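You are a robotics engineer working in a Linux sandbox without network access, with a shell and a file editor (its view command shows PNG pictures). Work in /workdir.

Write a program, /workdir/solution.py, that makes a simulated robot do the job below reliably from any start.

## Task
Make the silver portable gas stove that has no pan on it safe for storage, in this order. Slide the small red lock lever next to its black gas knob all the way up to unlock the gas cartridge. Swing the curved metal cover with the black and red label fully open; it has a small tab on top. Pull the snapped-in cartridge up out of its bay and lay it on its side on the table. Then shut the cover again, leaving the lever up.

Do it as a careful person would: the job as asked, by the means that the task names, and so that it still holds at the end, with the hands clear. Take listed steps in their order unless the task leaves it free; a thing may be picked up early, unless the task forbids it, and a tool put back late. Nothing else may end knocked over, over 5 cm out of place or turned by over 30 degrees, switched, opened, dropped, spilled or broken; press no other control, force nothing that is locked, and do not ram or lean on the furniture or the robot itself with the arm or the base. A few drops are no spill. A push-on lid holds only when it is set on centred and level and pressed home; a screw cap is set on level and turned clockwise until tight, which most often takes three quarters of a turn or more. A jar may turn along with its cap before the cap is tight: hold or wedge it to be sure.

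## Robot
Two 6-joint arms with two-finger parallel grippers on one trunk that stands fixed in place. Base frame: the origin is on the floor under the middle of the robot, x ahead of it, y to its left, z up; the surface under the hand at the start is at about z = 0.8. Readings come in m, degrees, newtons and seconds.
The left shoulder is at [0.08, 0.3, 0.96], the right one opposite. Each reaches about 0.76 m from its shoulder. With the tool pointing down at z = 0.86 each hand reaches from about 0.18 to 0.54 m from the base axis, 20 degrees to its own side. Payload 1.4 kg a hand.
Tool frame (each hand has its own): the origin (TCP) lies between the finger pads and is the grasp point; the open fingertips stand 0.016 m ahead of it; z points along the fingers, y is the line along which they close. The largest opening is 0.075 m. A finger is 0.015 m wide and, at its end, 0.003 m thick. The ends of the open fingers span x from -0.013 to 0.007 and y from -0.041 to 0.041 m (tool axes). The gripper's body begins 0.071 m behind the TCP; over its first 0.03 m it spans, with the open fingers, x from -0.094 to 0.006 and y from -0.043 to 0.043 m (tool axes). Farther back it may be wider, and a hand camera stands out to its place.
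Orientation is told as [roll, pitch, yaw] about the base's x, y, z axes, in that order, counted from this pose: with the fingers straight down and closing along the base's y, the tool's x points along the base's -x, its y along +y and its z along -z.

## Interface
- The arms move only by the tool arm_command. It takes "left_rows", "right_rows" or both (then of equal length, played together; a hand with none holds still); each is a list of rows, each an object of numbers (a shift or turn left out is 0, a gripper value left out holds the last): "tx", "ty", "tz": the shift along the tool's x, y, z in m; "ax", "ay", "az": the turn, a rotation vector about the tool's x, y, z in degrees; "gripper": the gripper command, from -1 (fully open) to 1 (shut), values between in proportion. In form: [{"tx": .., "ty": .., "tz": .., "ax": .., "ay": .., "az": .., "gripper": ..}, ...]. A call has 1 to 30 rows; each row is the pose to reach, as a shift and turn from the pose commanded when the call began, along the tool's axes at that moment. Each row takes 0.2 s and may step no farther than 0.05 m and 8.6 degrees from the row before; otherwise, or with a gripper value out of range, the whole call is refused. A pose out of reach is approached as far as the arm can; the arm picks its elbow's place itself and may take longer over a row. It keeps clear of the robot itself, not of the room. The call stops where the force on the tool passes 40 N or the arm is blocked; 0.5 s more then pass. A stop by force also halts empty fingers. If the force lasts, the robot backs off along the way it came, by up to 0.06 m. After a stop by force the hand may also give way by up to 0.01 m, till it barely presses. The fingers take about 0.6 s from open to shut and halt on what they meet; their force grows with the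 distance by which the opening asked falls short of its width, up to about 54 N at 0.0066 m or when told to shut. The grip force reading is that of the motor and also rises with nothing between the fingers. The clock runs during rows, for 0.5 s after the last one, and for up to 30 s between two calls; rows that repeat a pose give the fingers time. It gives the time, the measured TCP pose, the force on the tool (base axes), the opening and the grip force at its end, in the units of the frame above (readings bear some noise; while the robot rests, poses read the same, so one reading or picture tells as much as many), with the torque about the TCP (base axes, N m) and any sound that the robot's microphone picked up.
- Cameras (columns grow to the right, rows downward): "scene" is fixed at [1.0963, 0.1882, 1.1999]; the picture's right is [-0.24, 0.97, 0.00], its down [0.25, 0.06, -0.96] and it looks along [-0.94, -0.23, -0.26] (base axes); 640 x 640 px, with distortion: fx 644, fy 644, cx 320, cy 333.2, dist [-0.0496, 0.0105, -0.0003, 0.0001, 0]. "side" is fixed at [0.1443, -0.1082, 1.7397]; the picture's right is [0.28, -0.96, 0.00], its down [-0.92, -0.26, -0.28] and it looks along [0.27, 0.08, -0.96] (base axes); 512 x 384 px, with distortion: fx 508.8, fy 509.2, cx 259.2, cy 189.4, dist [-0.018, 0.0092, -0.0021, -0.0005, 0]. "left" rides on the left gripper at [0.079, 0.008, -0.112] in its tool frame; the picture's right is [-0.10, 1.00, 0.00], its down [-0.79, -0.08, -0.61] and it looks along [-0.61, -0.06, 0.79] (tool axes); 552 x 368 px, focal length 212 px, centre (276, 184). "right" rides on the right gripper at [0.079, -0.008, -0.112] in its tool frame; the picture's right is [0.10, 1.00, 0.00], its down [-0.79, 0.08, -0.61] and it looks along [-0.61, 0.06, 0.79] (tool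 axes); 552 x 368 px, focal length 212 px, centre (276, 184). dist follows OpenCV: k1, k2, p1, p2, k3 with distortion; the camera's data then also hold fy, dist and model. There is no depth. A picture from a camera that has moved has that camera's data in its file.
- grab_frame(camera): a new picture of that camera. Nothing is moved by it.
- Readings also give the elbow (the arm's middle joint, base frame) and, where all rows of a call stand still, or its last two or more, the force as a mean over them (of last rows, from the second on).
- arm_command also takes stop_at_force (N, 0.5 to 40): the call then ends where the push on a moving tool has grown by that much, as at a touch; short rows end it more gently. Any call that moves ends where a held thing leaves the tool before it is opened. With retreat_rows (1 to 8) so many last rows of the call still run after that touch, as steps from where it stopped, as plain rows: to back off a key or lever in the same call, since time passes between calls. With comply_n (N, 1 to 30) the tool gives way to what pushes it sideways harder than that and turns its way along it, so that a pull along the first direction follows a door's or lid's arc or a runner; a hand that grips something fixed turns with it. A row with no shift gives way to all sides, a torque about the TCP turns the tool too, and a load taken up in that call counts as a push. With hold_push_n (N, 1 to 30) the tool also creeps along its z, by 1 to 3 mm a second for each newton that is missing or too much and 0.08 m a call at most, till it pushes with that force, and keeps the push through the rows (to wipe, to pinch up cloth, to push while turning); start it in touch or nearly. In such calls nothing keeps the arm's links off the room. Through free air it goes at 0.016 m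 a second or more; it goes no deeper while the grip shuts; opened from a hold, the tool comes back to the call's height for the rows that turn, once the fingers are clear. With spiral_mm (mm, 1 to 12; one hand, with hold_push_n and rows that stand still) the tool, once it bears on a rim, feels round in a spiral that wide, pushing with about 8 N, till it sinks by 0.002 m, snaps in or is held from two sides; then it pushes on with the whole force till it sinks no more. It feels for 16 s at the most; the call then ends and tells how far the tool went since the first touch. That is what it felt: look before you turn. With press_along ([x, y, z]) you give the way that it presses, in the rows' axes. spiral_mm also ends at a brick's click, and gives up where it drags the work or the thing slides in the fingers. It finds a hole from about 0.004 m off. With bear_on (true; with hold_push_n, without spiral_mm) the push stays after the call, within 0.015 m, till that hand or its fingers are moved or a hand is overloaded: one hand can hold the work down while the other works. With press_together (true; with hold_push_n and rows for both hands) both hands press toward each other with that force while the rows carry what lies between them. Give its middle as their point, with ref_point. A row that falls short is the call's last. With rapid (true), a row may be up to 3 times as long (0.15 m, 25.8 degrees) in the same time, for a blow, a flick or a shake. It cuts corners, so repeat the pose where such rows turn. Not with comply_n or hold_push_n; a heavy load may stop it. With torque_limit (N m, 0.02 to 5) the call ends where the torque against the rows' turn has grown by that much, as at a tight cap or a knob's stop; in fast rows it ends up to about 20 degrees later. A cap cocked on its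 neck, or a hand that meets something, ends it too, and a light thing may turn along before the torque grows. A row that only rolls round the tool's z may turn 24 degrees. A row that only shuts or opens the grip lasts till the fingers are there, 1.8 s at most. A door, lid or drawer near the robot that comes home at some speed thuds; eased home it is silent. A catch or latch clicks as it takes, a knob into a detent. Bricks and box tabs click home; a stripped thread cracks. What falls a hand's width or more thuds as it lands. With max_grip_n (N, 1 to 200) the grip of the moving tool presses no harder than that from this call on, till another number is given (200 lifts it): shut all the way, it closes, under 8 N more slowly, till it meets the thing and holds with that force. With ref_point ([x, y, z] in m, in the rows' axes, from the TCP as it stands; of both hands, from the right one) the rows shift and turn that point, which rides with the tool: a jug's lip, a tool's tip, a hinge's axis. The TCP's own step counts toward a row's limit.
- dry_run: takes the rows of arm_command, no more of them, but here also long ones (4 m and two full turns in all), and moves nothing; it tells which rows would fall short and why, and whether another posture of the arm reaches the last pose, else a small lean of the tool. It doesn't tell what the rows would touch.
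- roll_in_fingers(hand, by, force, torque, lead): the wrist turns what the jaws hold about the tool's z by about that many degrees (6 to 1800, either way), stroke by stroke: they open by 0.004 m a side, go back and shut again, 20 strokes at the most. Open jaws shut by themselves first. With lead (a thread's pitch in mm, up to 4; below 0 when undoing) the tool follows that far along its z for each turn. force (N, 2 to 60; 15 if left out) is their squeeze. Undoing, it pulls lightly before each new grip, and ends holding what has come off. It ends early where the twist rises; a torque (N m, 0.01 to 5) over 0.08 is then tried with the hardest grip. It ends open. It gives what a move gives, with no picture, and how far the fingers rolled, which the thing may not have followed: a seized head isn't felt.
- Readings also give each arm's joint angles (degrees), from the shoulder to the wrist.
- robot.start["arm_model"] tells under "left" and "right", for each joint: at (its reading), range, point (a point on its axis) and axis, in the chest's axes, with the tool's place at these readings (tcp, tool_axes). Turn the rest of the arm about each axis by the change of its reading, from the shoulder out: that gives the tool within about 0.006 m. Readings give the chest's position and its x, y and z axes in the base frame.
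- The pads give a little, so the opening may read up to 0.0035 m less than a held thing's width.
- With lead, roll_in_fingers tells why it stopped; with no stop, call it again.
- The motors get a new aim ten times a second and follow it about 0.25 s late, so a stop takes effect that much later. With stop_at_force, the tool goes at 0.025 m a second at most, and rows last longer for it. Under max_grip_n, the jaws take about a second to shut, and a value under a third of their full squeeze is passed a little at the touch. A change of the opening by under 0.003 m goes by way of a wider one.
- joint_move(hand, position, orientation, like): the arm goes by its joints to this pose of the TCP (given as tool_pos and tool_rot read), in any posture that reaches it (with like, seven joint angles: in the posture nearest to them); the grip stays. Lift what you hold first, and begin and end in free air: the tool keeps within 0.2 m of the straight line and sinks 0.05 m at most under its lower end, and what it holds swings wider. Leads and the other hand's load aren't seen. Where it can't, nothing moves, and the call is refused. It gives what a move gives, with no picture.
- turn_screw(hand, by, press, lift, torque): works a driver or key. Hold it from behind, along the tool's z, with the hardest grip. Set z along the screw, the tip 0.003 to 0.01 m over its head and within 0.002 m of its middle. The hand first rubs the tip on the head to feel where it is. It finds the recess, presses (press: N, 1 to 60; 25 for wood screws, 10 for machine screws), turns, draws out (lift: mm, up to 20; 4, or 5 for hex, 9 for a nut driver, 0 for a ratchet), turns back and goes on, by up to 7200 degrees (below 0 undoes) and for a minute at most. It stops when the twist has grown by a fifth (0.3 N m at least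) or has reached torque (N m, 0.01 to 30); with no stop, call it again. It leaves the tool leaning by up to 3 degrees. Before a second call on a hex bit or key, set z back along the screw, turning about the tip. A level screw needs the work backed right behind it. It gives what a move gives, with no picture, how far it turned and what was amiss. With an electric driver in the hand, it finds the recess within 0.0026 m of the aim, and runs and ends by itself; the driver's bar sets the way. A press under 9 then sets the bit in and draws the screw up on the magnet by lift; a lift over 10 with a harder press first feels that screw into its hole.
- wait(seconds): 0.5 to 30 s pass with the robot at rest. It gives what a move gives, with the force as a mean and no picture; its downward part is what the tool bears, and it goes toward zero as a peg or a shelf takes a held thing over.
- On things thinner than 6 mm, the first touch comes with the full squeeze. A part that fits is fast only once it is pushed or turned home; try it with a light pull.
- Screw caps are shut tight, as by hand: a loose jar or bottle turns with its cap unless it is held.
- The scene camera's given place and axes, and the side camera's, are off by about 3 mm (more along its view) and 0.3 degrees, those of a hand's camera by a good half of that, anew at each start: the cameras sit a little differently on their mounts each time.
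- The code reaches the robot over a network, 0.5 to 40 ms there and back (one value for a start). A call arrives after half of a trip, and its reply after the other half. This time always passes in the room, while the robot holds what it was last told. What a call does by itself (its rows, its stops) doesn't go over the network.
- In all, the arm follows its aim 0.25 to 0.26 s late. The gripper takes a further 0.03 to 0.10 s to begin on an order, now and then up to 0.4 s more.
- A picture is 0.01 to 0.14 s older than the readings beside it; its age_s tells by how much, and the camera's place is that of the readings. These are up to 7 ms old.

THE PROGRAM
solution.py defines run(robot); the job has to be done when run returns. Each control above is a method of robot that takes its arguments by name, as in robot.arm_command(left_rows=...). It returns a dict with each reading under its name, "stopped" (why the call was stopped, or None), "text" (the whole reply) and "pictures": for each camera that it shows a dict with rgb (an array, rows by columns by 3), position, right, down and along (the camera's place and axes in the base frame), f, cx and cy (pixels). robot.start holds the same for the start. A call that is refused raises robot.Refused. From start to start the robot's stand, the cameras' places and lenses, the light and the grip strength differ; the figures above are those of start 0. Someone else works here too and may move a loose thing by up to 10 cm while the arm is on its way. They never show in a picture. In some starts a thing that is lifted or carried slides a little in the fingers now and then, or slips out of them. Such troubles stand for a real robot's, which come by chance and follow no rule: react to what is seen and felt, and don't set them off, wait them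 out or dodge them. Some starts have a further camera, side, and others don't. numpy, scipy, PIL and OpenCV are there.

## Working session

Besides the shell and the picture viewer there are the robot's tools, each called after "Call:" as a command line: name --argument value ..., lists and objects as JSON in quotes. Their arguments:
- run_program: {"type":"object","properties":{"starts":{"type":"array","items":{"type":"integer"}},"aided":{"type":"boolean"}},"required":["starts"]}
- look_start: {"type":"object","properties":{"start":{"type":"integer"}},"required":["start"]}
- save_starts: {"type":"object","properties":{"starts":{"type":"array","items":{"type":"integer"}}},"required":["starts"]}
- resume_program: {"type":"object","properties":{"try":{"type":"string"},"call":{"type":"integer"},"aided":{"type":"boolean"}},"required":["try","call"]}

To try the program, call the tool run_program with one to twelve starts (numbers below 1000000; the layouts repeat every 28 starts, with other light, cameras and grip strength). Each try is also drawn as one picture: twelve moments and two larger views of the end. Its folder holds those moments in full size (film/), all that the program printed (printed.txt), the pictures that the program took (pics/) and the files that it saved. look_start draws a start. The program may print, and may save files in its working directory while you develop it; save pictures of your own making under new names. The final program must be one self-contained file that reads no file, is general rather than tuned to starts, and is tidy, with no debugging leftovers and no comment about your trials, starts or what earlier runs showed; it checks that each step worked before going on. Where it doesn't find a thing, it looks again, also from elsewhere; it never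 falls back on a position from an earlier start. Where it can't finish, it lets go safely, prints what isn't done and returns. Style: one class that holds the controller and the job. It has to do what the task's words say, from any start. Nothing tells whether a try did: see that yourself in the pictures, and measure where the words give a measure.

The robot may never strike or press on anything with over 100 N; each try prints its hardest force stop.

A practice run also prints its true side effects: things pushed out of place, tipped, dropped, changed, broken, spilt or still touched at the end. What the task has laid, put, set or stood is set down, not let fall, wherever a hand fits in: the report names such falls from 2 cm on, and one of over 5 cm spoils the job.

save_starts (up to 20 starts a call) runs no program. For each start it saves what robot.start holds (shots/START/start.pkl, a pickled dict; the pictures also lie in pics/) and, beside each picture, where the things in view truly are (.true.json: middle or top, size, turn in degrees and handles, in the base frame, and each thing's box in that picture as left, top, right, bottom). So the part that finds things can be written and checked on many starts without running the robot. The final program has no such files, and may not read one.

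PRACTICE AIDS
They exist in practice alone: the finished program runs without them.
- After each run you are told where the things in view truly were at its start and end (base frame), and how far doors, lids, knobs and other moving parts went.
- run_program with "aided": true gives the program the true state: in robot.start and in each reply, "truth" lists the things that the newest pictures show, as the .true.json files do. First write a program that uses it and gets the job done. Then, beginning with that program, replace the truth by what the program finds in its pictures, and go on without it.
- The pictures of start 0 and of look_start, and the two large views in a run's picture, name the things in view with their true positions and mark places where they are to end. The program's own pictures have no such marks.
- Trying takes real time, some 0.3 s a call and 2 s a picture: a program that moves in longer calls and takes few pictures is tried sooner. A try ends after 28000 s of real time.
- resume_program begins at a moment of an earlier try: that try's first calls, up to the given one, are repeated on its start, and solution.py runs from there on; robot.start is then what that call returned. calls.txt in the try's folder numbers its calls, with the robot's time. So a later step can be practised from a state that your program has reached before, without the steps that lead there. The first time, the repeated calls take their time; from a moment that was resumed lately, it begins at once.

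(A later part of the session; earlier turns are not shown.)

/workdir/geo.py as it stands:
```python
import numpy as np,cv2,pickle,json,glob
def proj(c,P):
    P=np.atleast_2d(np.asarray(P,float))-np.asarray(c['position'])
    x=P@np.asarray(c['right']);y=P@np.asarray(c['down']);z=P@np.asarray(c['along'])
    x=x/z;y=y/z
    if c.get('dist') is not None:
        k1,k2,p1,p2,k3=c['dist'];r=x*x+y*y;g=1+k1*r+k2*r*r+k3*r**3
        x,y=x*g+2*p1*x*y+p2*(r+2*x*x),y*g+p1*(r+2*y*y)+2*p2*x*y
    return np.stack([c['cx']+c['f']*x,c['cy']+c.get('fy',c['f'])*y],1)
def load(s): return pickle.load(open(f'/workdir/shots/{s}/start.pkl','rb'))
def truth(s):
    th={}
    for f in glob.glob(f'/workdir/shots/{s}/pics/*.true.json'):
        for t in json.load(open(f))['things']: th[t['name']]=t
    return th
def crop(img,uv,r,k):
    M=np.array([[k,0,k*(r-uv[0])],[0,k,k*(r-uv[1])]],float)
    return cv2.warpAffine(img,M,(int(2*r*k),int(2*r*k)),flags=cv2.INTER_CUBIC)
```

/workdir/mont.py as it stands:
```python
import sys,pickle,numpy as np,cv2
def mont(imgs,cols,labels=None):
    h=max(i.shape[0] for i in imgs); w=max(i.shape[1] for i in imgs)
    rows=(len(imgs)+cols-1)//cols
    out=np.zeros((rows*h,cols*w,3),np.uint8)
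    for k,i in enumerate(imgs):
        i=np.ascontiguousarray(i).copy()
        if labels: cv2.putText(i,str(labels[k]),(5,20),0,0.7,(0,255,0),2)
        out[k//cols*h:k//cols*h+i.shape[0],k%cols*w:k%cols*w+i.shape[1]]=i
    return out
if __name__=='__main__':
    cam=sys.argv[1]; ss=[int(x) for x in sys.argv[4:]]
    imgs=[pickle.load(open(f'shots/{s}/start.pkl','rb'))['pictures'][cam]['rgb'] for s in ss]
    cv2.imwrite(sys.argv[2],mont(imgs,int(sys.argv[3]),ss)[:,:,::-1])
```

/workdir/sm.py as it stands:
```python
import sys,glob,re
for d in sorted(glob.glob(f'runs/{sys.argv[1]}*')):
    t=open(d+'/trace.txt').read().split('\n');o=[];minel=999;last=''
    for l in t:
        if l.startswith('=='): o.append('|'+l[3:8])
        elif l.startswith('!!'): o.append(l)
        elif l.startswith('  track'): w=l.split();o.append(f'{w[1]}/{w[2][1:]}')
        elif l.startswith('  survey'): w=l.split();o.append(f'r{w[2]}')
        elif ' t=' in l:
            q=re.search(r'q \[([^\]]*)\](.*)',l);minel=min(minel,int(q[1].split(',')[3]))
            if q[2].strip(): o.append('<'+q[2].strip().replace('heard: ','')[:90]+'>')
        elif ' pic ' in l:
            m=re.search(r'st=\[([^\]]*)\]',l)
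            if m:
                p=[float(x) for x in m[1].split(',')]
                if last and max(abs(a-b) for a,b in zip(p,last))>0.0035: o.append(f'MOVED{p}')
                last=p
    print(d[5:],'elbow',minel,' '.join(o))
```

```bash
cd /workdir && python3 sm.py 026; for s in 21 37 61; do echo "--- $s"; sed -n '/== pull_up/,/== set_down/p' runs/026_start$s/trace.txt | cut -c1-200; grep -B4 "== pull_up" runs/026_start$s/trace.txt | cut -c1-200; done
```

```text
026_start21 elbow 39 226/.9 226/.9 r1.5 |raise 164/.9 92/.95 88/.93 <click> 226/.91 226/.91 r26.0 |open_ 277/.85 127/.77 230/.88 230/.88 r26.0 |move_ 66/.99 63/.0 |pull_ <pop> |set_d 234/.89 234/.89 r25.5 |shut_ 296/.83 <thud> 216/.9 216/.9 r26.0
026_start22 elbow 54 229/.92 229/.92 r0.5 |raise 147/.97 98/.95 98/.96 <click> 218/.9 219/.9 r26.0 |open_ 260/.82 110/.71 220/.91 220/.91 r26.0 |move_ 66/.97 61/.97 |pull_ <pop> |set_d 218/.91 218/.91 r25.5 |shut_ 284/.78 <thud> 212/.89 211/.89 r25.5
026_start37 elbow 49 216/.94 216/.94 r0.5 |raise 163/.96 104/.95 100/.96 <click> 237/.9 237/.9 r25.5 |open_ 191/.76 85/.67 237/.9 237/.9 r25.5 |move_ 61/.95 52/.91 |pull_ <pop> |set_d 235/.9 235/.9 r25.5 |shut_ 285/.8 <thud> 239/.91 239/.91 r25.5
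026_start40 elbow 54 211/.91 212/.91 r0.0 |raise 161/.95 100/.95 100/.96 <click> 226/.86 226/.86 r26.0 |open_ 191/.75 100/.76 231/.88 231/.88 r26.0 |move_ 59/.92 51/.88 |pull_ <pop> |set_d 227/.87 228/.87 r26.0 |shut_ 296/.83 <thud> 228/.87 229/.87 r26.0
026_start61 elbow 55 208/.92 208/.92 r0.5 |raise 122/.98 101/.95 96/.97 <click> 217/.91 218/.92 r26.0 |open_ 168/.77 96/.74 222/.92 222/.92 r26.0 |move_ 63/.97 59/.98 |pull_ <pop> |set_d MOVED[0.596, 0.051, 0.849] 228/.92 228/.92 r26.0 |shut_ 288/.79 <thud> 228/.91 228/.91 r26.0
026_start65 elbow 44 209/.91 209/.9 r0.0 |raise 158/.98 100/.93 100/.98 <click> 236/.9 236/.9 r25.5 |open_ 191/.77 85/.66 238/.91 238/.91 r25.5 |move_ 60/.94 52/.91 |pull_ <pop> |set_d 241/.92 241/.92 r25.0 |shut_ 301/.84 <thud> 239/.91 238/.91 r25.5
--- 21
== pull_up
#59 t=68.7 n=4 [   8.1 -101.4   54.7] F [-8.5, -4.6, -5.8] w 0.0656 q [21, 55, 0, 57, 42, 79, 30]
#60 t=69.6 n=2 [   8.  -100.6   58. ] F [-8.1, -4.4, -7.3] w 0.0656 q [21, 57, 0, 53, 45, 79, 30]
#61 t=70.5 n=2 [  7.8 -99.7  62. ] F [-13.7, -5.7, -8.9] w 0.0656 q [21, 59, 0, 48, 50, 79, 30]
#62 t=71.5 n=2 [  9.8 -99.   71.1] F [-7.3, -3.2, -6.5] w 0.0656 q [21, 62, 0, 39, 56, 80, 30] heard: pop
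#63 t=72.4 n=2 [  11.8 -101.7   89.8] F [11.3, 4.8, -3.6] w 0.0656 q [21, 50, 0, 60, 39, 81, 32]
#64 t=73.6 n=3 [   8.6 -102.9  105.7] F [-2.1, -1.9, -7.4] w 0.0656 q [21, 49, 0, 57, 43, 82, 32]
#65 t=75.0 n=4 [  13.3 -123.4  162.5] F [3.2, 2.3, -4.2] w 0.0656 q [20, 42, 0, 58, 43, 83, 31]
#66 t=76.7 n=6 [  13.  -270.3  170.5] F [4.2, 1.6, -2.1] w 0.0656 q [6, 40, 0, 56, 55, 85, 11]
#67 t=78.1 n=4 [  -6.8 -328.9  129. ] F [0.2, 0.9, -1.3] w 0.0656 q [3, 42, 0, 59, 59, 92, 3]
#68 t=79.2 n=3 [  -8.  -328.2   71.5] F [3.7, 0.9, -1.2] w 0.0656 q [3, 42, 0, 72, 46, 92, 3]
== set_down
#55 t=63.5 n=1 [   8.  -116.6   86.7] F [-5.9, -2.6, -0.4] w 0.0747 q [19, 50, 0, 59, 42, 78, 29]
#56 t=64.7 n=3 [   8.4 -108.5   74.6] F [-1.7, -0.3, 1.3] w 0.0747 q [20, 51, 0, 62, 38, 78, 30]
#57 t=66.0 n=4 [   7.5 -100.7   53.3] F [1.3, -0.2, 2.0] w 0.0747 q [21, 53, 0, 63, 36, 79, 30]
#58 t=67.4 n=1 [   8.1 -101.5   52.5] F [-5.4, -2.4, 0.8] w 0.0656 q [21, 53, 0, 62, 36, 80, 30]
== pull_up
--- 37
== pull_up
#57 t=67.0 n=4 [-10.3 -98.3  55.1] F [-7.4, -3.9, -5.8] w 0.0659 q [20, 54, 0, 62, 28, 81, 32]
#58 t=68.0 n=2 [-11.9 -97.9  57.2] F [-14.8, -5.4, -7.8] w 0.0659 q [20, 55, 0, 58, 32, 81, 32]
#59 t=68.9 n=2 [-11.9 -97.8  61.5] F [-17.4, -5.8, -8.8] w 0.0659 q [20, 56, 0, 55, 36, 81, 32]
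#60 t=69.8 n=2 [ -7.9 -99.9  82.1] F [-4.7, -1.8, -4.1] w 0.0659 q [20, 57, 0, 49, 41, 82, 32] heard: pop
#61 t=70.8 n=2 [  -9.2 -100.1   84. ] F [-0.6, -1.0, -4.4] w 0.0659 q [21, 53, 0, 56, 35, 83, 32]
#62 t=71.9 n=3 [  -9.  -100.2  102.2] F [5.3, 0.7, -4.1] w 0.0659 q [21, 50, 0, 59, 33, 84, 32]
#63 t=73.3 n=4 [   1.8 -127.5  153.4] F [5.3, 2.6, -5.0] w 0.0659 q [18, 45, 0, 58, 34, 84, 31]
#64 t=75.1 n=6 [  -5.7 -264.9  163.6] F [-5.9, -0.1, -6.6] w 0.0651 q [6, 41, 0, 58, 46, 83, 11]
#65 t=76.4 n=4 [  -8.9 -327.4  121.9] F [-5.8, 0.0, -2.4] w 0.0651 q [2, 46, 0, 57, 49, 91, 3]
#66 t=77.5 n=3 [ -12.  -328.1   65.5] F [1.4, 1.2, -0.8] w 0.0651 q [2, 46, 0, 70, 36, 91, 3]
== set_down
#53 t=61.8 n=1 [  -9.1 -117.7   85.4] F [-0.8, -0.3, -0.3] w 0.0745 q [19, 49, 0, 64, 29, 81, 30]
#54 t=63.0 n=3 [  -5.9 -112.1   74.9] F [-4.7, -2.0, 2.2] w 0.0745 q [19, 50, 0, 65, 26, 81, 31]
#55 t=64.3 n=4 [  -9.3 -102.5   52.3] F [-5.5, -3.2, 0.6] w 0.0745 q [20, 52, 0, 67, 23, 82, 32]
#56 t=65.7 n=1 [ -8.6 -99.1  53.8] F [-0.6, -1.5, 2.4] w 0.0658 q [20, 52, 0, 67, 23, 82, 32]
== pull_up
--- 61
== pull_up
#55 t=66.4 n=4 [-10.4 -99.8  54.8] F [-13.8, -5.9, -5.8] w 0.0655 q [21, 49, 0, 69, 22, 82, 32]
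#56 t=67.4 n=2 [ -10.8 -100.2   57.5] F [-9.5, -3.3, -7.3] w 0.0655 q [21, 50, 0, 67, 25, 82, 32]
#57 t=68.3 n=2 [  -9.1 -101.7   71.3] F [-5.8, -1.5, -4.1] w 0.0655 q [21, 50, 0, 63, 30, 82, 32] heard: pop
#58 t=69.5 n=3 [  -5.6 -101.3   82. ] F [14.0, 6.0, -3.0] w 0.0654 q [21, 48, 0, 64, 29, 82, 32]
#59 t=70.6 n=3 [  -2.6 -100.6  106.9] F [5.4, 3.1, -4.5] w 0.0654 q [21, 46, 0, 63, 29, 82, 32]
#60 t=72.0 n=4 [  -0.1 -128.5  158.1] F [-3.0, -0.5, -6.5] w 0.0654 q [18, 42, 0, 58, 38, 80, 30]
#61 t=73.9 n=6 [  -1.9 -266.6  169. ] F [13.2, 1.1, 0.3] w 0.0654 q [5, 37, 0, 62, 44, 81, 12]
#62 t=75.4 n=4 [ -10.9 -327.5  126. ] F [-3.5, 0.1, -2.3] w 0.0654 q [2, 38, 0, 68, 42, 90, 4]
#63 t=76.5 n=3 [ -11.6 -329.3   66.2] F [0.2, -0.1, -1.2] w 0.0654 q [2, 41, 0, 77, 31, 90, 4]
== set_down
#51 t=61.2 n=1 [  -5.1 -118.    86.9] F [2.4, 1.6, 0.5] w 0.0748 q [19, 45, 0, 70, 24, 81, 31]
#52 t=62.3 n=3 [   0.9 -110.5   75.7] F [0.1, -0.8, 2.2] w 0.0748 q [20, 47, 0, 70, 21, 81, 31]
#53 t=63.6 n=4 [  -5.7 -102.4   52.1] F [-1.3, -0.7, 2.2] w 0.0748 q [21, 49, 0, 72, 18, 82, 31]
#54 t=65.1 n=1 [ -5.  -99.6  53.3] F [-3.7, -1.7, 1.9] w 0.0654 q [21, 48, 0, 72, 18, 82, 32]
== pull_up
```

View /workdir/runs/026_start61/film.png

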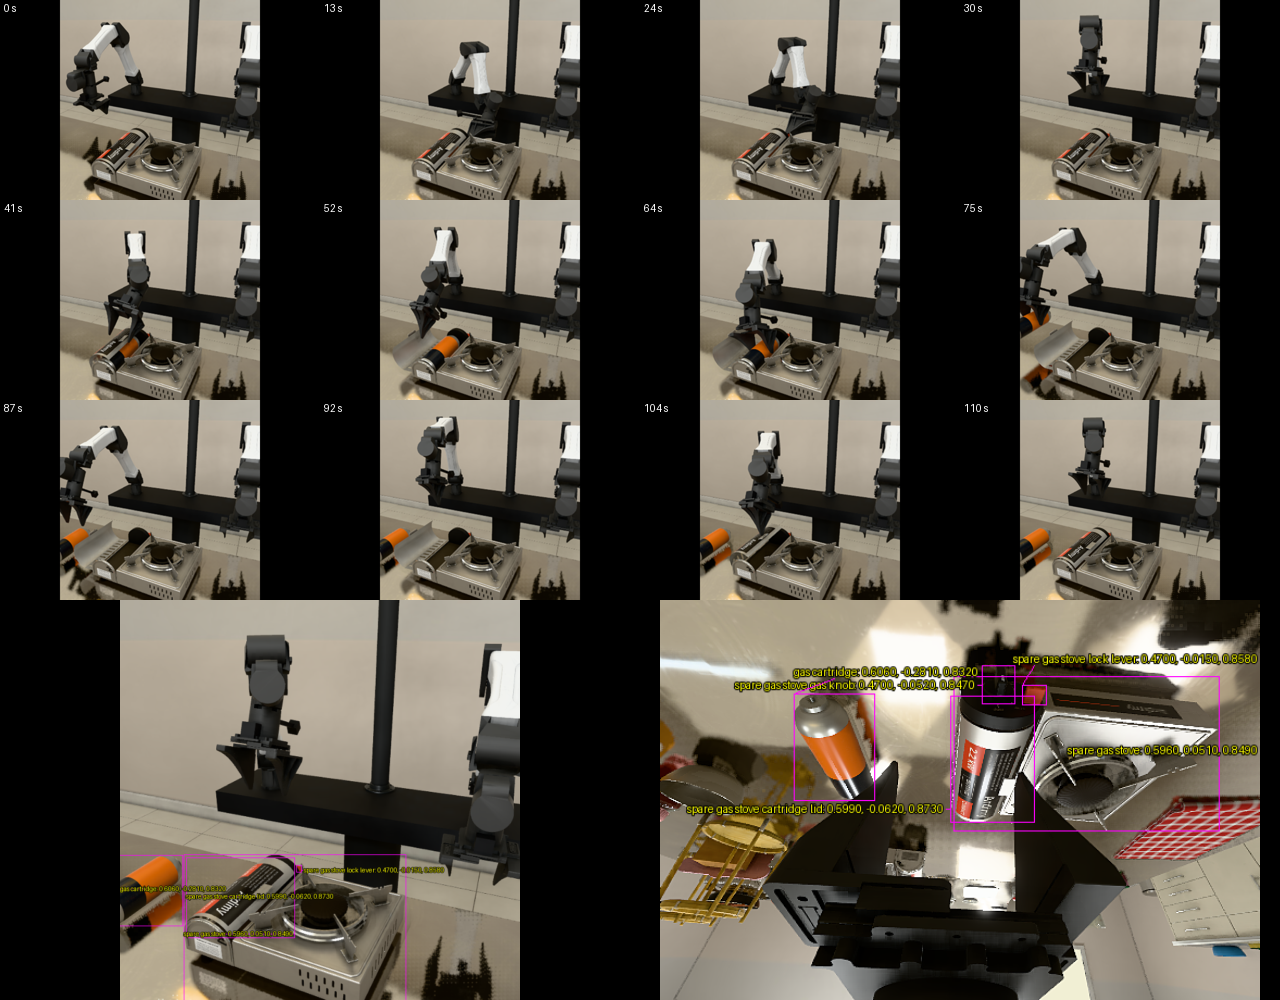

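```bash
cd /workdir && ls runs/026_start61/film runs/026_start61/pics; grep " pic " runs/026_start61/trace.txt | cut -c1-150; cat vz.py | head -30
```

```text
runs/026_start61/film:
00_0s.png
01_13s.png
02_24s.png
03_30s.png
04_41s.png
05_52s.png
06_64s.png
07_75s.png
08_87s.png
09_92s.png
10_104s.png
11_110s.png

runs/026_start61/pics:
000_left.json
000_left.png
000_right.json
000_right.png
000_scene.json
000_scene.png
000_side.json
000_side.png
002_right.json
002_right.png
005_right.json
005_right.png
007_right.json
007_right.png
010_right.json
010_right.png
032_right.json
032_right.png
034_right.json
034_right.png
037_right.json
037_right.png
055_right.json
055_right.png
058_right.json
058_right.png
060_right.json
060_right.png
089_right.json
089_right.png
092_right.json
092_right.png
107_right.json
107_right.png
#2 pic 0 right lev=0.026 lid=-0.0 knob=-0.0 st=[0.6, 0.052, 0.849] can=[0.61, -0.049, 0.852]
#4 pic 1 right lev=0.026 lid=-0.0 knob=-0.0 st=[0.6, 0.052, 0.849] can=[0.61, -0.049, 0.852]
#6 pic 2 right lev=0.026 lid=-0.0 knob=-0.0 st=[0.6, 0.052, 0.849] can=[0.61, -0.049, 0.852]
#9 pic 3 right lev=0.026 lid=-0.0 knob=-0.0 st=[0.6, 0.052, 0.849] can=[0.61, -0.049, 0.852]
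#27 pic 4 right lev=-0.0 lid=-0.0 knob=-0.0 st=[0.6, 0.052, 0.849] can=[0.61, -0.049, 0.852]
#29 pic 5 right lev=-0.0 lid=-0.0 knob=-0.0 st=[0.6, 0.052, 0.849] can=[0.61, -0.049, 0.852]
#31 pic 6 right lev=-0.0 lid=-0.0 knob=-0.0 st=[0.6, 0.052, 0.849] can=[0.61, -0.049, 0.852]
#46 pic 7 right lev=0.0 lid=105.0 knob=-0.0 st=[0.6, 0.052, 0.849] can=[0.61, -0.049, 0.852]
#48 pic 8 right lev=0.0 lid=105.0 knob=-0.0 st=[0.6, 0.052, 0.849] can=[0.61, -0.049, 0.852]
#50 pic 9 right lev=0.0 lid=105.0 knob=-0.0 st=[0.6, 0.052, 0.849] can=[0.61, -0.049, 0.852]
#74 pic 10 right lev=0.0 lid=105.0 knob=-0.0 st=[0.596, 0.051, 0.849] can=[0.606, -0.281, 0.832]
#76 pic 11 right lev=0.0 lid=105.0 knob=-0.0 st=[0.596, 0.051, 0.849] can=[0.606, -0.281, 0.832]
#88 pic 12 right lev=0.0 lid=-0.0 knob=-0.0 st=[0.596, 0.051, 0.849] can=[0.606, -0.281, 0.832]
import os
import sys,pickle,cv2,numpy as np
from mont import mont
from geo import proj,crop
L=pickle.load(open(sys.argv[1]+'/log.pkl','rb'))
idx=[int(x) for x in sys.argv[3:]] or range(len(L));im=[]
for i in idx:
    c=L[i];a=(255*(c['rgb']/255.)**0.65).astype(np.uint8)
    if c['cam'] in('left','right'): a=cv2.resize(a[20:260,116:436],None,fx=1.5,fy=1.5,interpolation=cv2.INTER_CUBIC) if os.environ.get('Z') else a
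    else:
        p=np.array(c['read'][c['side']+'_tool_pos']);d=np.linalg.norm(p-c['position']);r=0.14*c['f']/d
        a=crop(a,proj(c,p)[0],r,240/r)[60:420]
    im.append(a)
cv2.imwrite('view/log.png',mont(im,int(sys.argv[2]),[f"{i} {L[i].get('tag','')}" for i in idx])[:,:,::-1])
```

```bash
cd /workdir && python3 - <<'E'
import cv2,glob,numpy as np
ims=[]
for s in (61,37,40,65):
    f=sorted(glob.glob(f'runs/026_start{s}/film/06_*'))[0];a=cv2.imread(f);print(f,a.shape)
    h,w=a.shape[:2];a=a[int(.35*h):int(.85*h),0:int(.6*w)];a=(255*(a/255.)**0.6).astype(np.uint8)
    ims.append(cv2.resize(a,(600,500),interpolation=cv2.INTER_CUBIC))
cv2.imwrite('view/grasp4.png',np.vstack([np.hstack(ims[:2]),np.hstack(ims[2:])]))
E
```

```text
runs/026_start61/film/06_64s.png (400, 640, 3)
runs/026_start37/film/06_64s.png (400, 640, 3)
runs/026_start40/film/06_63s.png (400, 640, 3)
runs/026_start65/film/06_59s.png (400, 640, 3)
```

View /workdir/view/grasp4.png

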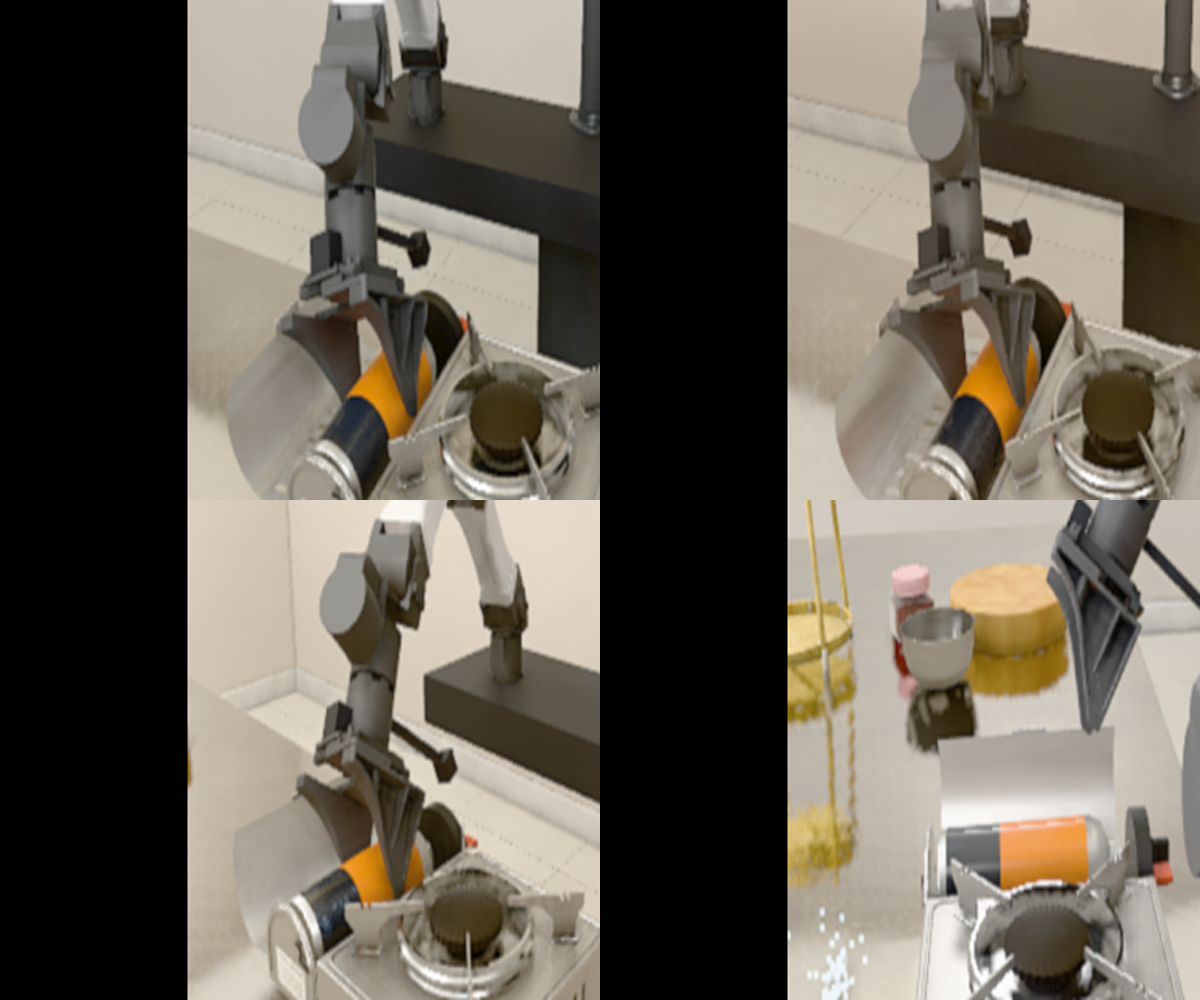

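```bash
cd /workdir && python3 - <<'E'
import json,glob,collections
S=collections.defaultdict(set)
for f in glob.glob('shots/*/pics/*.true.json'):
    d=json.load(open(f))
    L=d if isinstance(d,list) else d.get('things',d)
    for t in L:
        c=t.get('centre') or t.get('top') or t.get('middle')
        S[t['name']].add(tuple(round(x,2) for x in c))
for k,v in S.items(): print(k,sorted(v)[:8])
import cv2,numpy as np
ims=[cv2.resize(cv2.imread(f'shots/{s}/pics/000_{c}.png'),(480,400)) for s in (0,1,2) for c in ('scene','left','right')]
cv2.imwrite('view/ov3.png',np.vstack([np.hstack(ims[i*3:i*3+3]) for i in range(3)]))
E
```

```text
spare gas stove lock lever [(0.38, -0.07, 0.83), (0.38, -0.02, 0.83), (0.43, -0.02, 0.83), (0.48, -0.02, 0.83)]
spare gas stove cartridge lid [(0.51, -0.11, 0.87), (0.51, -0.06, 0.87), (0.56, -0.06, 0.87), (0.61, -0.06, 0.87)]
spare gas stove [(0.5, 0.0, 0.85), (0.5, 0.05, 0.85), (0.55, 0.05, 0.85), (0.6, 0.05, 0.85)]
spare gas stove gas knob [(0.38, -0.1, 0.85), (0.38, -0.05, 0.85), (0.43, -0.05, 0.85), (0.48, -0.05, 0.85)]
gas cartridge [(0.51, -0.1, 0.85), (0.51, -0.05, 0.85), (0.56, -0.05, 0.85), (0.61, -0.05, 0.85)]
steel bowl [(0.64, -0.65, 0.83), (0.64, -0.59, 0.83), (0.69, -0.59, 0.83)]
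tea towel [(0.75, 0.47, 0.8), (0.75, 0.52, 0.8)]
```

View /workdir/view/ov3.png

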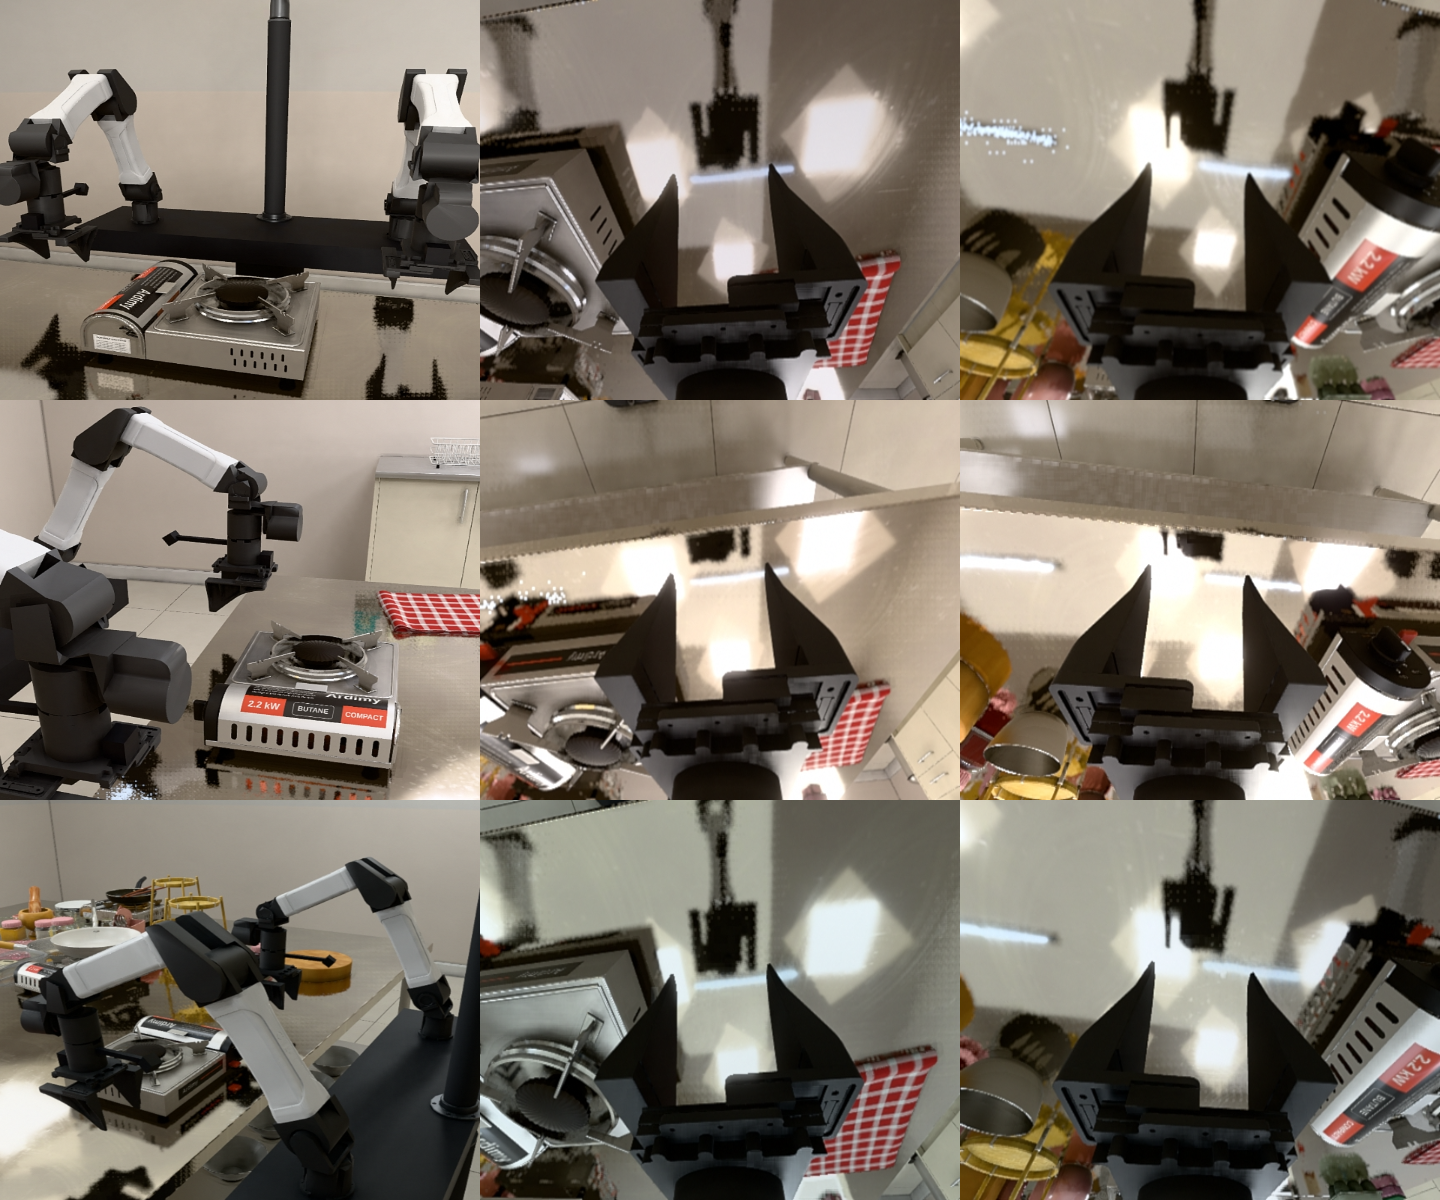

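Call:
run_program --starts '[17,18,23,24,25,26,27,28,30,31,34,35]' --aided true

```text
start 17: the program ran to its end; ended at 117 s after 95 calls; force stops 0; side effects: none; picture: runs/027_start17/film.png
truly, at the start (base frame, m): spare gas stove lock lever middle [0.376, -0.017, 0.832], slid to 0.026 (shut 0.0, open 0.026); spare gas stove cartridge lid middle [0.506, -0.06, 0.873], turned to -0.0 degrees (shut 0.0, open 105.0); spare gas stove middle [0.5, 0.052, 0.849], turned -90.0 degrees; spare gas stove gas knob middle [0.377, -0.054, 0.847], turned to -0.0 degrees (shut 0.0, open -150.0); gas cartridge middle [0.51, -0.049, 0.852], turned -90.0 degrees; steel bowl middle [0.64, -0.595, 0.83], turned 90.0 degrees; tea towel middle [0.75, 0.518, 0.803], its own corners [[0.934, 0.435, 0.801], [0.932, 0.439, 0.803], [0.926, 0.437, 0.804], [0.921, 0.436, 0.806]], 27% lying open
truly, at the end (base frame, m): spare gas stove lock lever middle [0.376, -0.017, 0.858], slid to 0.0001 (shut 0.0, open 0.026); spare gas stove cartridge lid middle [0.506, -0.06, 0.873], turned to -0.0 degrees (shut 0.0, open 105.0); spare gas stove middle [0.5, 0.052, 0.849], turned -90.0 degrees; spare gas stove gas knob middle [0.377, -0.054, 0.847], turned to -0.0 degrees (shut 0.0, open -150.0); gas cartridge middle [0.481, -0.273, 0.832], turned -89.0 degrees; tea towel middle [0.75, 0.518, 0.803], its own corners [[0.934, 0.435, 0.801], [0.932, 0.439, 0.803], [0.926, 0.437, 0.804], [0.921, 0.436, 0.806]], 27% lying open
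truly, parts that move: spare gas stove lock lever slides from 0 (shut) to 26 (open) mm: 26 at the start, -0 to 26 on the way, 0.1 at the end; spare gas stove cartridge lid turns from 0 (shut) to 105 (open) degrees: -0 at the start, -0 to 105 on the way, -0 at the end; spare gas stove gas knob turns from 0 (shut) to -150 (open) degrees: -0 at the start, -0 to -0 on the way, -0 at the end
Done: lever up, cartridge on the table, cover shut.

start 18: the program ran to its end; ended at 110 s after 90 calls; force stops 0; side effects: none; picture: runs/027_start18/film.png
truly, at the start (base frame, m): spare gas stove lock lever middle [0.426, -0.017, 0.832], slid to 0.026 (shut 0.0, open 0.026); spare gas stove cartridge lid middle [0.556, -0.06, 0.873], turned to -0.0 degrees (shut 0.0, open 105.0); spare gas stove middle [0.55, 0.052, 0.849], turned -90.0 degrees; spare gas stove gas knob middle [0.427, -0.054, 0.847], turned to -0.0 degrees (shut 0.0, open -150.0); gas cartridge middle [0.56, -0.049, 0.852], turned -90.0 degrees; steel bowl middle [0.69, -0.595, 0.83], turned 90.0 degrees
truly, at the end (base frame, m): spare gas stove lock lever middle [0.424, -0.016, 0.858], slid to 0.0 (shut 0.0, open 0.026); spare gas stove cartridge lid middle [0.554, -0.061, 0.873], turned to -0.0 degrees (shut 0.0, open 105.0); spare gas stove middle [0.549, 0.052, 0.849], turned -91.0 degrees; spare gas stove gas knob middle [0.425, -0.053, 0.847], turned to -0.0 degrees (shut 0.0, open -150.0); gas cartridge middle [0.532, -0.275, 0.833], turned -90.0 degrees
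truly, parts that move: spare gas stove lock lever slides from 0 (shut) to 26 (open) mm: 26 at the start, -0 to 26 on the way, 0 at the end; spare gas stove cartridge lid turns from 0 (shut) to 105 (open) degrees: -0 at the start, -0 to 105 on the way, -0 at the end; spare gas stove gas knob turns from 0 (shut) to -150 (open) degrees: -0 at the start, -0 to -0 on the way, -0 at the end
Done: lever up, cartridge on the table, cover shut.

start 23: the program ran to its end; ended at 113 s after 94 calls; force stops 0; side effects: none; picture: runs/027_start23/film.png
truly, at the start (base frame, m): spare gas stove lock lever middle [0.426, -0.017, 0.832], slid to 0.026 (shut 0.0, open 0.026); spare gas stove cartridge lid middle [0.556, -0.06, 0.873], turned to -0.0 degrees (shut 0.0, open 105.0); spare gas stove middle [0.55, 0.052, 0.849], turned -90.0 degrees; spare gas stove gas knob middle [0.427, -0.054, 0.847], turned to -0.0 degrees (shut 0.0, open -150.0); gas cartridge middle [0.56, -0.049, 0.852], turned -90.0 degrees; steel bowl middle [0.69, -0.595, 0.83], turned 90.0 degrees
truly, at the end (base frame, m): spare gas stove lock lever middle [0.424, -0.016, 0.858], slid to 0.0003 (shut 0.0, open 0.026); spare gas stove cartridge lid middle [0.554, -0.061, 0.873], turned to -0.0 degrees (shut 0.0, open 105.0); spare gas stove middle [0.549, 0.051, 0.849], turned -91.0 degrees; spare gas stove gas knob middle [0.425, -0.053, 0.847], turned to -0.0 degrees (shut 0.0, open -150.0); gas cartridge middle [0.539, -0.27, 0.833], turned -89.0 degrees
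truly, parts that move: spare gas stove lock lever slides from 0 (shut) to 26 (open) mm: 26 at the start, -0 to 26 on the way, 0.3 at the end; spare gas stove cartridge lid turns from 0 (shut) to 105 (open) degrees: -0 at the start, -0 to 105 on the way, -0 at the end; spare gas stove gas knob turns from 0 (shut) to -150 (open) degrees: -0 at the start, -0 to -0 on the way, -0 at the end
Done: lever up, cartridge on the table, cover shut.

start 24: the program ran to its end; ended at 111 s after 91 calls; force stops 0; side effects: none; picture: runs/027_start24/film.png
truly, at the start (base frame, m): spare gas stove lock lever middle [0.426, -0.017, 0.832], slid to 0.026 (shut 0.0, open 0.026); spare gas stove cartridge lid middle [0.556, -0.06, 0.873], turned to -0.0 degrees (shut 0.0, open 105.0); spare gas stove middle [0.55, 0.052, 0.849], turned -90.0 degrees; spare gas stove gas knob middle [0.427, -0.054, 0.847], turned to -0.0 degrees (shut 0.0, open -150.0); gas cartridge middle [0.56, -0.049, 0.852], turned -90.0 degrees; steel bowl middle [0.69, -0.595, 0.83], turned 90.0 degrees
truly, at the end (base frame, m): spare gas stove lock lever middle [0.424, -0.016, 0.858], slid to 0.0002 (shut 0.0, open 0.026); spare gas stove cartridge lid middle [0.553, -0.061, 0.873], turned to -0.0 degrees (shut 0.0, open 105.0); spare gas stove middle [0.549, 0.052, 0.849], turned -91.0 degrees; spare gas stove gas knob middle [0.424, -0.053, 0.847], turned to -0.0 degrees (shut 0.0, open -150.0); gas cartridge middle [0.557, -0.271, 0.833], turned -90.0 degrees
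truly, parts that move: spare gas stove lock lever slides from 0 (shut) to 26 (open) mm: 26 at the start, -0 to 26 on the way, 0.2 at the end; spare gas stove cartridge lid turns from 0 (shut) to 105 (open) degrees: -0 at the start, -0 to 105 on the way, -0 at the end; spare gas stove gas knob turns from 0 (shut) to -150 (open) degrees: -0 at the start, -0 to -0 on the way, -0 at the end
Done: lever up, cartridge on the table, cover shut.

start 25: the program ran to its end; ended at 115 s after 93 calls; force stops 0; side effects: none; picture: runs/027_start25/film.png
truly, at the start (base frame, m): spare gas stove lock lever middle [0.426, -0.017, 0.832], slid to 0.026 (shut 0.0, open 0.026); spare gas stove cartridge lid middle [0.556, -0.06, 0.873], turned to -0.0 degrees (shut 0.0, open 105.0); spare gas stove middle [0.55, 0.052, 0.849], turned -90.0 degrees; spare gas stove gas knob middle [0.427, -0.054, 0.847], turned to -0.0 degrees (shut 0.0, open -150.0); gas cartridge middle [0.56, -0.049, 0.852], turned -90.0 degrees; steel bowl middle [0.69, -0.595, 0.83], turned 90.0 degrees
truly, at the end (base frame, m): spare gas stove lock lever middle [0.426, -0.016, 0.858], slid to 0.0002 (shut 0.0, open 0.026); spare gas stove cartridge lid middle [0.555, -0.06, 0.873], turned to -0.0 degrees (shut 0.0, open 105.0); spare gas stove middle [0.55, 0.053, 0.849], turned -90.0 degrees; spare gas stove gas knob middle [0.426, -0.053, 0.847], turned to -0.0 degrees (shut 0.0, open -150.0); gas cartridge middle [0.543, -0.291, 0.833], turned -89.0 degrees
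truly, parts that move: spare gas stove lock lever slides from 0 (shut) to 26 (open) mm: 26 at the start, -0 to 26 on the way, 0.2 at the end; spare gas stove cartridge lid turns from 0 (shut) to 105 (open) degrees: -0 at the start, -0 to 105 on the way, -0 at the end; spare gas stove gas knob turns from 0 (shut) to -150 (open) degrees: -0 at the start, -0 to -0 on the way, -0 at the end
Done: lever up, cartridge on the table, cover shut.

start 26: the program ran to its end; ended at 113 s after 91 calls; force stops 0; side effects: none; picture: runs/027_start26/film.png
truly, at the start (base frame, m): spare gas stove lock lever middle [0.426, -0.017, 0.832], slid to 0.026 (shut 0.0, open 0.026); spare gas stove cartridge lid middle [0.556, -0.06, 0.873], turned to -0.0 degrees (shut 0.0, open 105.0); spare gas stove middle [0.55, 0.052, 0.849], turned -90.0 degrees; spare gas stove gas knob middle [0.427, -0.054, 0.847], turned to -0.0 degrees (shut 0.0, open -150.0); gas cartridge middle [0.56, -0.049, 0.852], turned -90.0 degrees; steel bowl middle [0.69, -0.595, 0.83], turned 90.0 degrees
truly, at the end (base frame, m): spare gas stove lock lever middle [0.425, -0.016, 0.858], slid to 0.0 (shut 0.0, open 0.026); spare gas stove cartridge lid middle [0.555, -0.061, 0.873], turned to -0.0 degrees (shut 0.0, open 105.0); spare gas stove middle [0.549, 0.052, 0.849], turned -90.0 degrees; spare gas stove gas knob middle [0.425, -0.053, 0.847], turned to -0.0 degrees (shut 0.0, open -150.0); gas cartridge middle [0.527, -0.28, 0.833], turned -91.0 degrees
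truly, parts that move: spare gas stove lock lever slides from 0 (shut) to 26 (open) mm: 26 at the start, -0 to 26 on the way, 0 at the end; spare gas stove cartridge lid turns from 0 (shut) to 105 (open) degrees: -0 at the start, -0 to 105 on the way, -0 at the end; spare gas stove gas knob turns from 0 (shut) to -150 (open) degrees: -0 at the start, -0 to -0 on the way, -0 at the end
Done: lever up, cartridge on the table, cover shut.

start 27: the program ran to its end; ended at 112 s after 92 calls; force stops 0; side effects: none; picture: runs/027_start27/film.png
truly, at the start (base frame, m): spare gas stove lock lever middle [0.426, -0.017, 0.832], slid to 0.026 (shut 0.0, open 0.026); spare gas stove cartridge lid middle [0.556, -0.06, 0.873], turned to -0.0 degrees (shut 0.0, open 105.0); spare gas stove middle [0.55, 0.052, 0.849], turned -90.0 degrees; spare gas stove gas knob middle [0.427, -0.054, 0.847], turned to -0.0 degrees (shut 0.0, open -150.0); gas cartridge middle [0.56, -0.049, 0.852], turned -90.0 degrees; steel bowl middle [0.69, -0.595, 0.83], turned 90.0 degrees
truly, at the end (base frame, m): spare gas stove lock lever middle [0.426, -0.016, 0.858], slid to 0.0002 (shut 0.0, open 0.026); spare gas stove cartridge lid middle [0.555, -0.06, 0.873], turned to -0.0 degrees (shut 0.0, open 105.0); spare gas stove middle [0.55, 0.053, 0.849], turned -90.0 degrees; spare gas stove gas knob middle [0.426, -0.053, 0.847], turned to -0.0 degrees (shut 0.0, open -150.0); gas cartridge middle [0.544, -0.277, 0.833], turned -90.0 degrees
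truly, parts that move: spare gas stove lock lever slides from 0 (shut) to 26 (open) mm: 26 at the start, -0 to 26 on the way, 0.2 at the end; spare gas stove cartridge lid turns from 0 (shut) to 105 (open) degrees: -0 at the start, -0 to 105 on the way, -0 at the end; spare gas stove gas knob turns from 0 (shut) to -150 (open) degrees: -0 at the start, -0 to -0 on the way, -0 at the end
Done: lever up, cartridge on the table, cover shut.

start 28: the program ran to its end; ended at 107 s after 86 calls; force stops 0; side effects: none; picture: runs/027_start28/film.png
truly, at the start (base frame, m): spare gas stove lock lever middle [0.376, -0.067, 0.832], slid to 0.026 (shut 0.0, open 0.026); spare gas stove cartridge lid middle [0.506, -0.11, 0.873], turned to -0.0 degrees (shut 0.0, open 105.0); spare gas stove middle [0.5, 0.002, 0.849], turned -90.0 degrees; spare gas stove gas knob middle [0.377, -0.104, 0.847], turned to -0.0 degrees (shut 0.0, open -150.0); gas cartridge middle [0.51, -0.099, 0.852], turned -90.0 degrees; tea towel middle [0.75, 0.468, 0.803], its own corners [[0.934, 0.385, 0.801], [0.932, 0.389, 0.803], [0.926, 0.387, 0.804], [0.921, 0.386, 0.806]], 27% lying open; steel bowl middle [0.64, -0.645, 0.83], turned 90.0 degrees
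truly, at the end (base frame, m): spare gas stove lock lever middle [0.376, -0.067, 0.858], slid to 0.0 (shut 0.0, open 0.026); spare gas stove cartridge lid middle [0.506, -0.11, 0.873], turned to -0.0 degrees (shut 0.0, open 105.0); spare gas stove middle [0.501, 0.002, 0.849], turned -90.0 degrees; spare gas stove gas knob middle [0.377, -0.104, 0.847], turned to -0.0 degrees (shut 0.0, open -150.0); gas cartridge middle [0.487, -0.322, 0.833], turned -90.0 degrees; tea towel middle [0.75, 0.468, 0.803], its own corners [[0.934, 0.385, 0.801], [0.932, 0.389, 0.803], [0.926, 0.387, 0.804], [0.921, 0.386, 0.806]], 27% lying open
truly, parts that move: spare gas stove lock lever slides from 0 (shut) to 26 (open) mm: 26 at the start, -0 to 26 on the way, 0 at the end; spare gas stove cartridge lid turns from 0 (shut) to 105 (open) degrees: -0 at the start, -0 to 105 on the way, -0 at the end; spare gas stove gas knob turns from 0 (shut) to -150 (open) degrees: -0 at the start, -0 to -0 on the way, -0 at the end
Done: lever up, cartridge on the table, cover shut.

start 30: the program ran to its end; ended at 112 s after 90 calls; force stops 0; side effects: none; picture: runs/027_start30/film.png
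truly, at the start (base frame, m): spare gas stove lock lever middle [0.376, -0.017, 0.832], slid to 0.026 (shut 0.0, open 0.026); spare gas stove cartridge lid middle [0.506, -0.06, 0.873], turned to -0.0 degrees (shut 0.0, open 105.0); spare gas stove middle [0.5, 0.052, 0.849], turned -90.0 degrees; spare gas stove gas knob middle [0.377, -0.054, 0.847], turned to -0.0 degrees (shut 0.0, open -150.0); gas cartridge middle [0.51, -0.049, 0.852], turned -90.0 degrees; steel bowl middle [0.64, -0.595, 0.83], turned 90.0 degrees; tea towel middle [0.75, 0.518, 0.803], its own corners [[0.934, 0.435, 0.801], [0.932, 0.439, 0.803], [0.926, 0.437, 0.804], [0.921, 0.436, 0.806]], 27% lying open
truly, at the end (base frame, m): spare gas stove lock lever middle [0.375, -0.016, 0.858], slid to 0.0001 (shut 0.0, open 0.026); spare gas stove cartridge lid middle [0.505, -0.06, 0.873], turned to -0.0 degrees (shut 0.0, open 105.0); spare gas stove middle [0.5, 0.052, 0.849], turned -90.0 degrees; spare gas stove gas knob middle [0.376, -0.053, 0.847], turned to -0.0 degrees (shut 0.0, open -150.0); gas cartridge middle [0.482, -0.272, 0.833], turned -90.0 degrees; tea towel middle [0.75, 0.518, 0.803], its own corners [[0.934, 0.435, 0.801], [0.932, 0.439, 0.803], [0.926, 0.437, 0.804], [0.921, 0.436, 0.806]], 27% lying open
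truly, parts that move: spare gas stove lock lever slides from 0 (shut) to 26 (open) mm: 26 at the start, -0 to 26 on the way, 0.1 at the end; spare gas stove cartridge lid turns from 0 (shut) to 105 (open) degrees: -0 at the start, -0 to 105 on the way, -0 at the end; spare gas stove gas knob turns from 0 (shut) to -150 (open) degrees: -0 at the start, -0 to -0 on the way, -0 at the end
Done: lever up, cartridge on the table, cover shut.

start 31: the program ran to its end; ended at 139 s after 118 calls; force stops 0; side effects: none; picture: runs/027_start31/film.png
truly, at the start (base frame, m): spare gas stove lock lever middle [0.426, -0.017, 0.832], slid to 0.026 (shut 0.0, open 0.026); spare gas stove cartridge lid middle [0.556, -0.06, 0.873], turned to -0.0 degrees (shut 0.0, open 105.0); spare gas stove middle [0.55, 0.052, 0.849], turned -90.0 degrees; spare gas stove gas knob middle [0.427, -0.054, 0.847], turned to -0.0 degrees (shut 0.0, open -150.0); gas cartridge middle [0.56, -0.049, 0.852], turned -90.0 degrees; steel bowl middle [0.69, -0.595, 0.83], turned 90.0 degrees
truly, at the end (base frame, m): spare gas stove lock lever middle [0.426, -0.016, 0.858], slid to 0.0004 (shut 0.0, open 0.026); spare gas stove cartridge lid middle [0.556, -0.06, 0.873], turned to -0.0 degrees (shut 0.0, open 105.0); spare gas stove middle [0.55, 0.053, 0.849], turned -90.0 degrees; spare gas stove gas knob middle [0.427, -0.053, 0.847], turned to -0.0 degrees (shut 0.0, open -150.0); gas cartridge middle [0.567, -0.268, 0.833], turned -90.0 degrees
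truly, parts that move: spare gas stove lock lever slides from 0 (shut) to 26 (open) mm: 26 at the start, -0 to 26 on the way, 0.4 at the end; spare gas stove cartridge lid turns from 0 (shut) to 105 (open) degrees: -0 at the start, -0 to 105 on the way, -0 at the end; spare gas stove gas knob turns from 0 (shut) to -150 (open) degrees: -0 at the start, -0 to -0 on the way, -0 at the end
Looking again: stopped in row 1 (right hand): the held thing left the tool; the commanded pose is now the measured one
Done: lever up, cartridge on the table, cover shut.

start 34: the program ran to its end; ended at 113 s after 90 calls; force stops 0; side effects: none; picture: runs/027_start34/film.png
truly, at the start (base frame, m): spare gas stove lock lever middle [0.376, -0.017, 0.832], slid to 0.026 (shut 0.0, open 0.026); spare gas stove cartridge lid middle [0.506, -0.06, 0.873], turned to -0.0 degrees (shut 0.0, open 105.0); spare gas stove middle [0.5, 0.052, 0.849], turned -90.0 degrees; spare gas stove gas knob middle [0.377, -0.054, 0.847], turned to -0.0 degrees (shut 0.0, open -150.0); gas cartridge middle [0.51, -0.049, 0.852], turned -90.0 degrees; steel bowl middle [0.64, -0.595, 0.83], turned 90.0 degrees; tea towel middle [0.75, 0.518, 0.803], its own corners [[0.934, 0.435, 0.801], [0.932, 0.439, 0.803], [0.926, 0.437, 0.804], [0.921, 0.436, 0.806]], 27% lying open
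truly, at the end (base frame, m): spare gas stove lock lever middle [0.375, -0.016, 0.858], slid to 0.0001 (shut 0.0, open 0.026); spare gas stove cartridge lid middle [0.504, -0.061, 0.873], turned to -0.0 degrees (shut 0.0, open 105.0); spare gas stove middle [0.499, 0.052, 0.849], turned -90.0 degrees; spare gas stove gas knob middle [0.375, -0.053, 0.847], turned to -0.0 degrees (shut 0.0, open -150.0); gas cartridge middle [0.5, -0.274, 0.832], turned -89.0 degrees; tea towel middle [0.75, 0.518, 0.803], its own corners [[0.934, 0.435, 0.801], [0.932, 0.439, 0.803], [0.926, 0.437, 0.804], [0.921, 0.436, 0.806]], 27% lying open
truly, parts that move: spare gas stove lock lever slides from 0 (shut) to 26 (open) mm: 26 at the start, -0 to 26 on the way, 0.1 at the end; spare gas stove cartridge lid turns from 0 (shut) to 105 (open) degrees: -0 at the start, -0 to 105 on the way, -0 at the end; spare gas stove gas knob turns from 0 (shut) to -150 (open) degrees: -0 at the start, -0 to -0 on the way, -0 at the end
Done: lever up, cartridge on the table, cover shut.

start 35: the program ran to its end; ended at 116 s after 94 calls; force stops 0; side effects: none; picture: runs/027_start35/film.png
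truly, at the start (base frame, m): spare gas stove lock lever middle [0.426, -0.017, 0.832], slid to 0.026 (shut 0.0, open 0.026); spare gas stove cartridge lid middle [0.556, -0.06, 0.873], turned to -0.0 degrees (shut 0.0, open 105.0); spare gas stove middle [0.55, 0.052, 0.849], turned -90.0 degrees; spare gas stove gas knob middle [0.427, -0.054, 0.847], turned to -0.0 degrees (shut 0.0, open -150.0); gas cartridge middle [0.56, -0.049, 0.852], turned -90.0 degrees; steel bowl middle [0.69, -0.595, 0.83], turned 90.0 degrees
truly, at the end (base frame, m): spare gas stove lock lever middle [0.425, -0.015, 0.858], slid to 0.0002 (shut 0.0, open 0.026); spare gas stove cartridge lid middle [0.555, -0.06, 0.873], turned to -0.0 degrees (shut 0.0, open 105.0); spare gas stove middle [0.55, 0.053, 0.849], turned -90.0 degrees; spare gas stove gas knob middle [0.426, -0.052, 0.847], turned to -0.0 degrees (shut 0.0, open -150.0); gas cartridge middle [0.544, -0.275, 0.833], turned -89.0 degrees
truly, parts that move: spare gas stove lock lever slides from 0 (shut) to 26 (open) mm: 26 at the start, -0 to 26 on the way, 0.2 at the end; spare gas stove cartridge lid turns from 0 (shut) to 105 (open) degrees: -0 at the start, -0 to 105 on the way, -0 at the end; spare gas stove gas knob turns from 0 (shut) to -150 (open) degrees: -0 at the start, -0 to -0 on the way, -0 at the end
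Done: lever up, cartridge on the table, cover shut.
```

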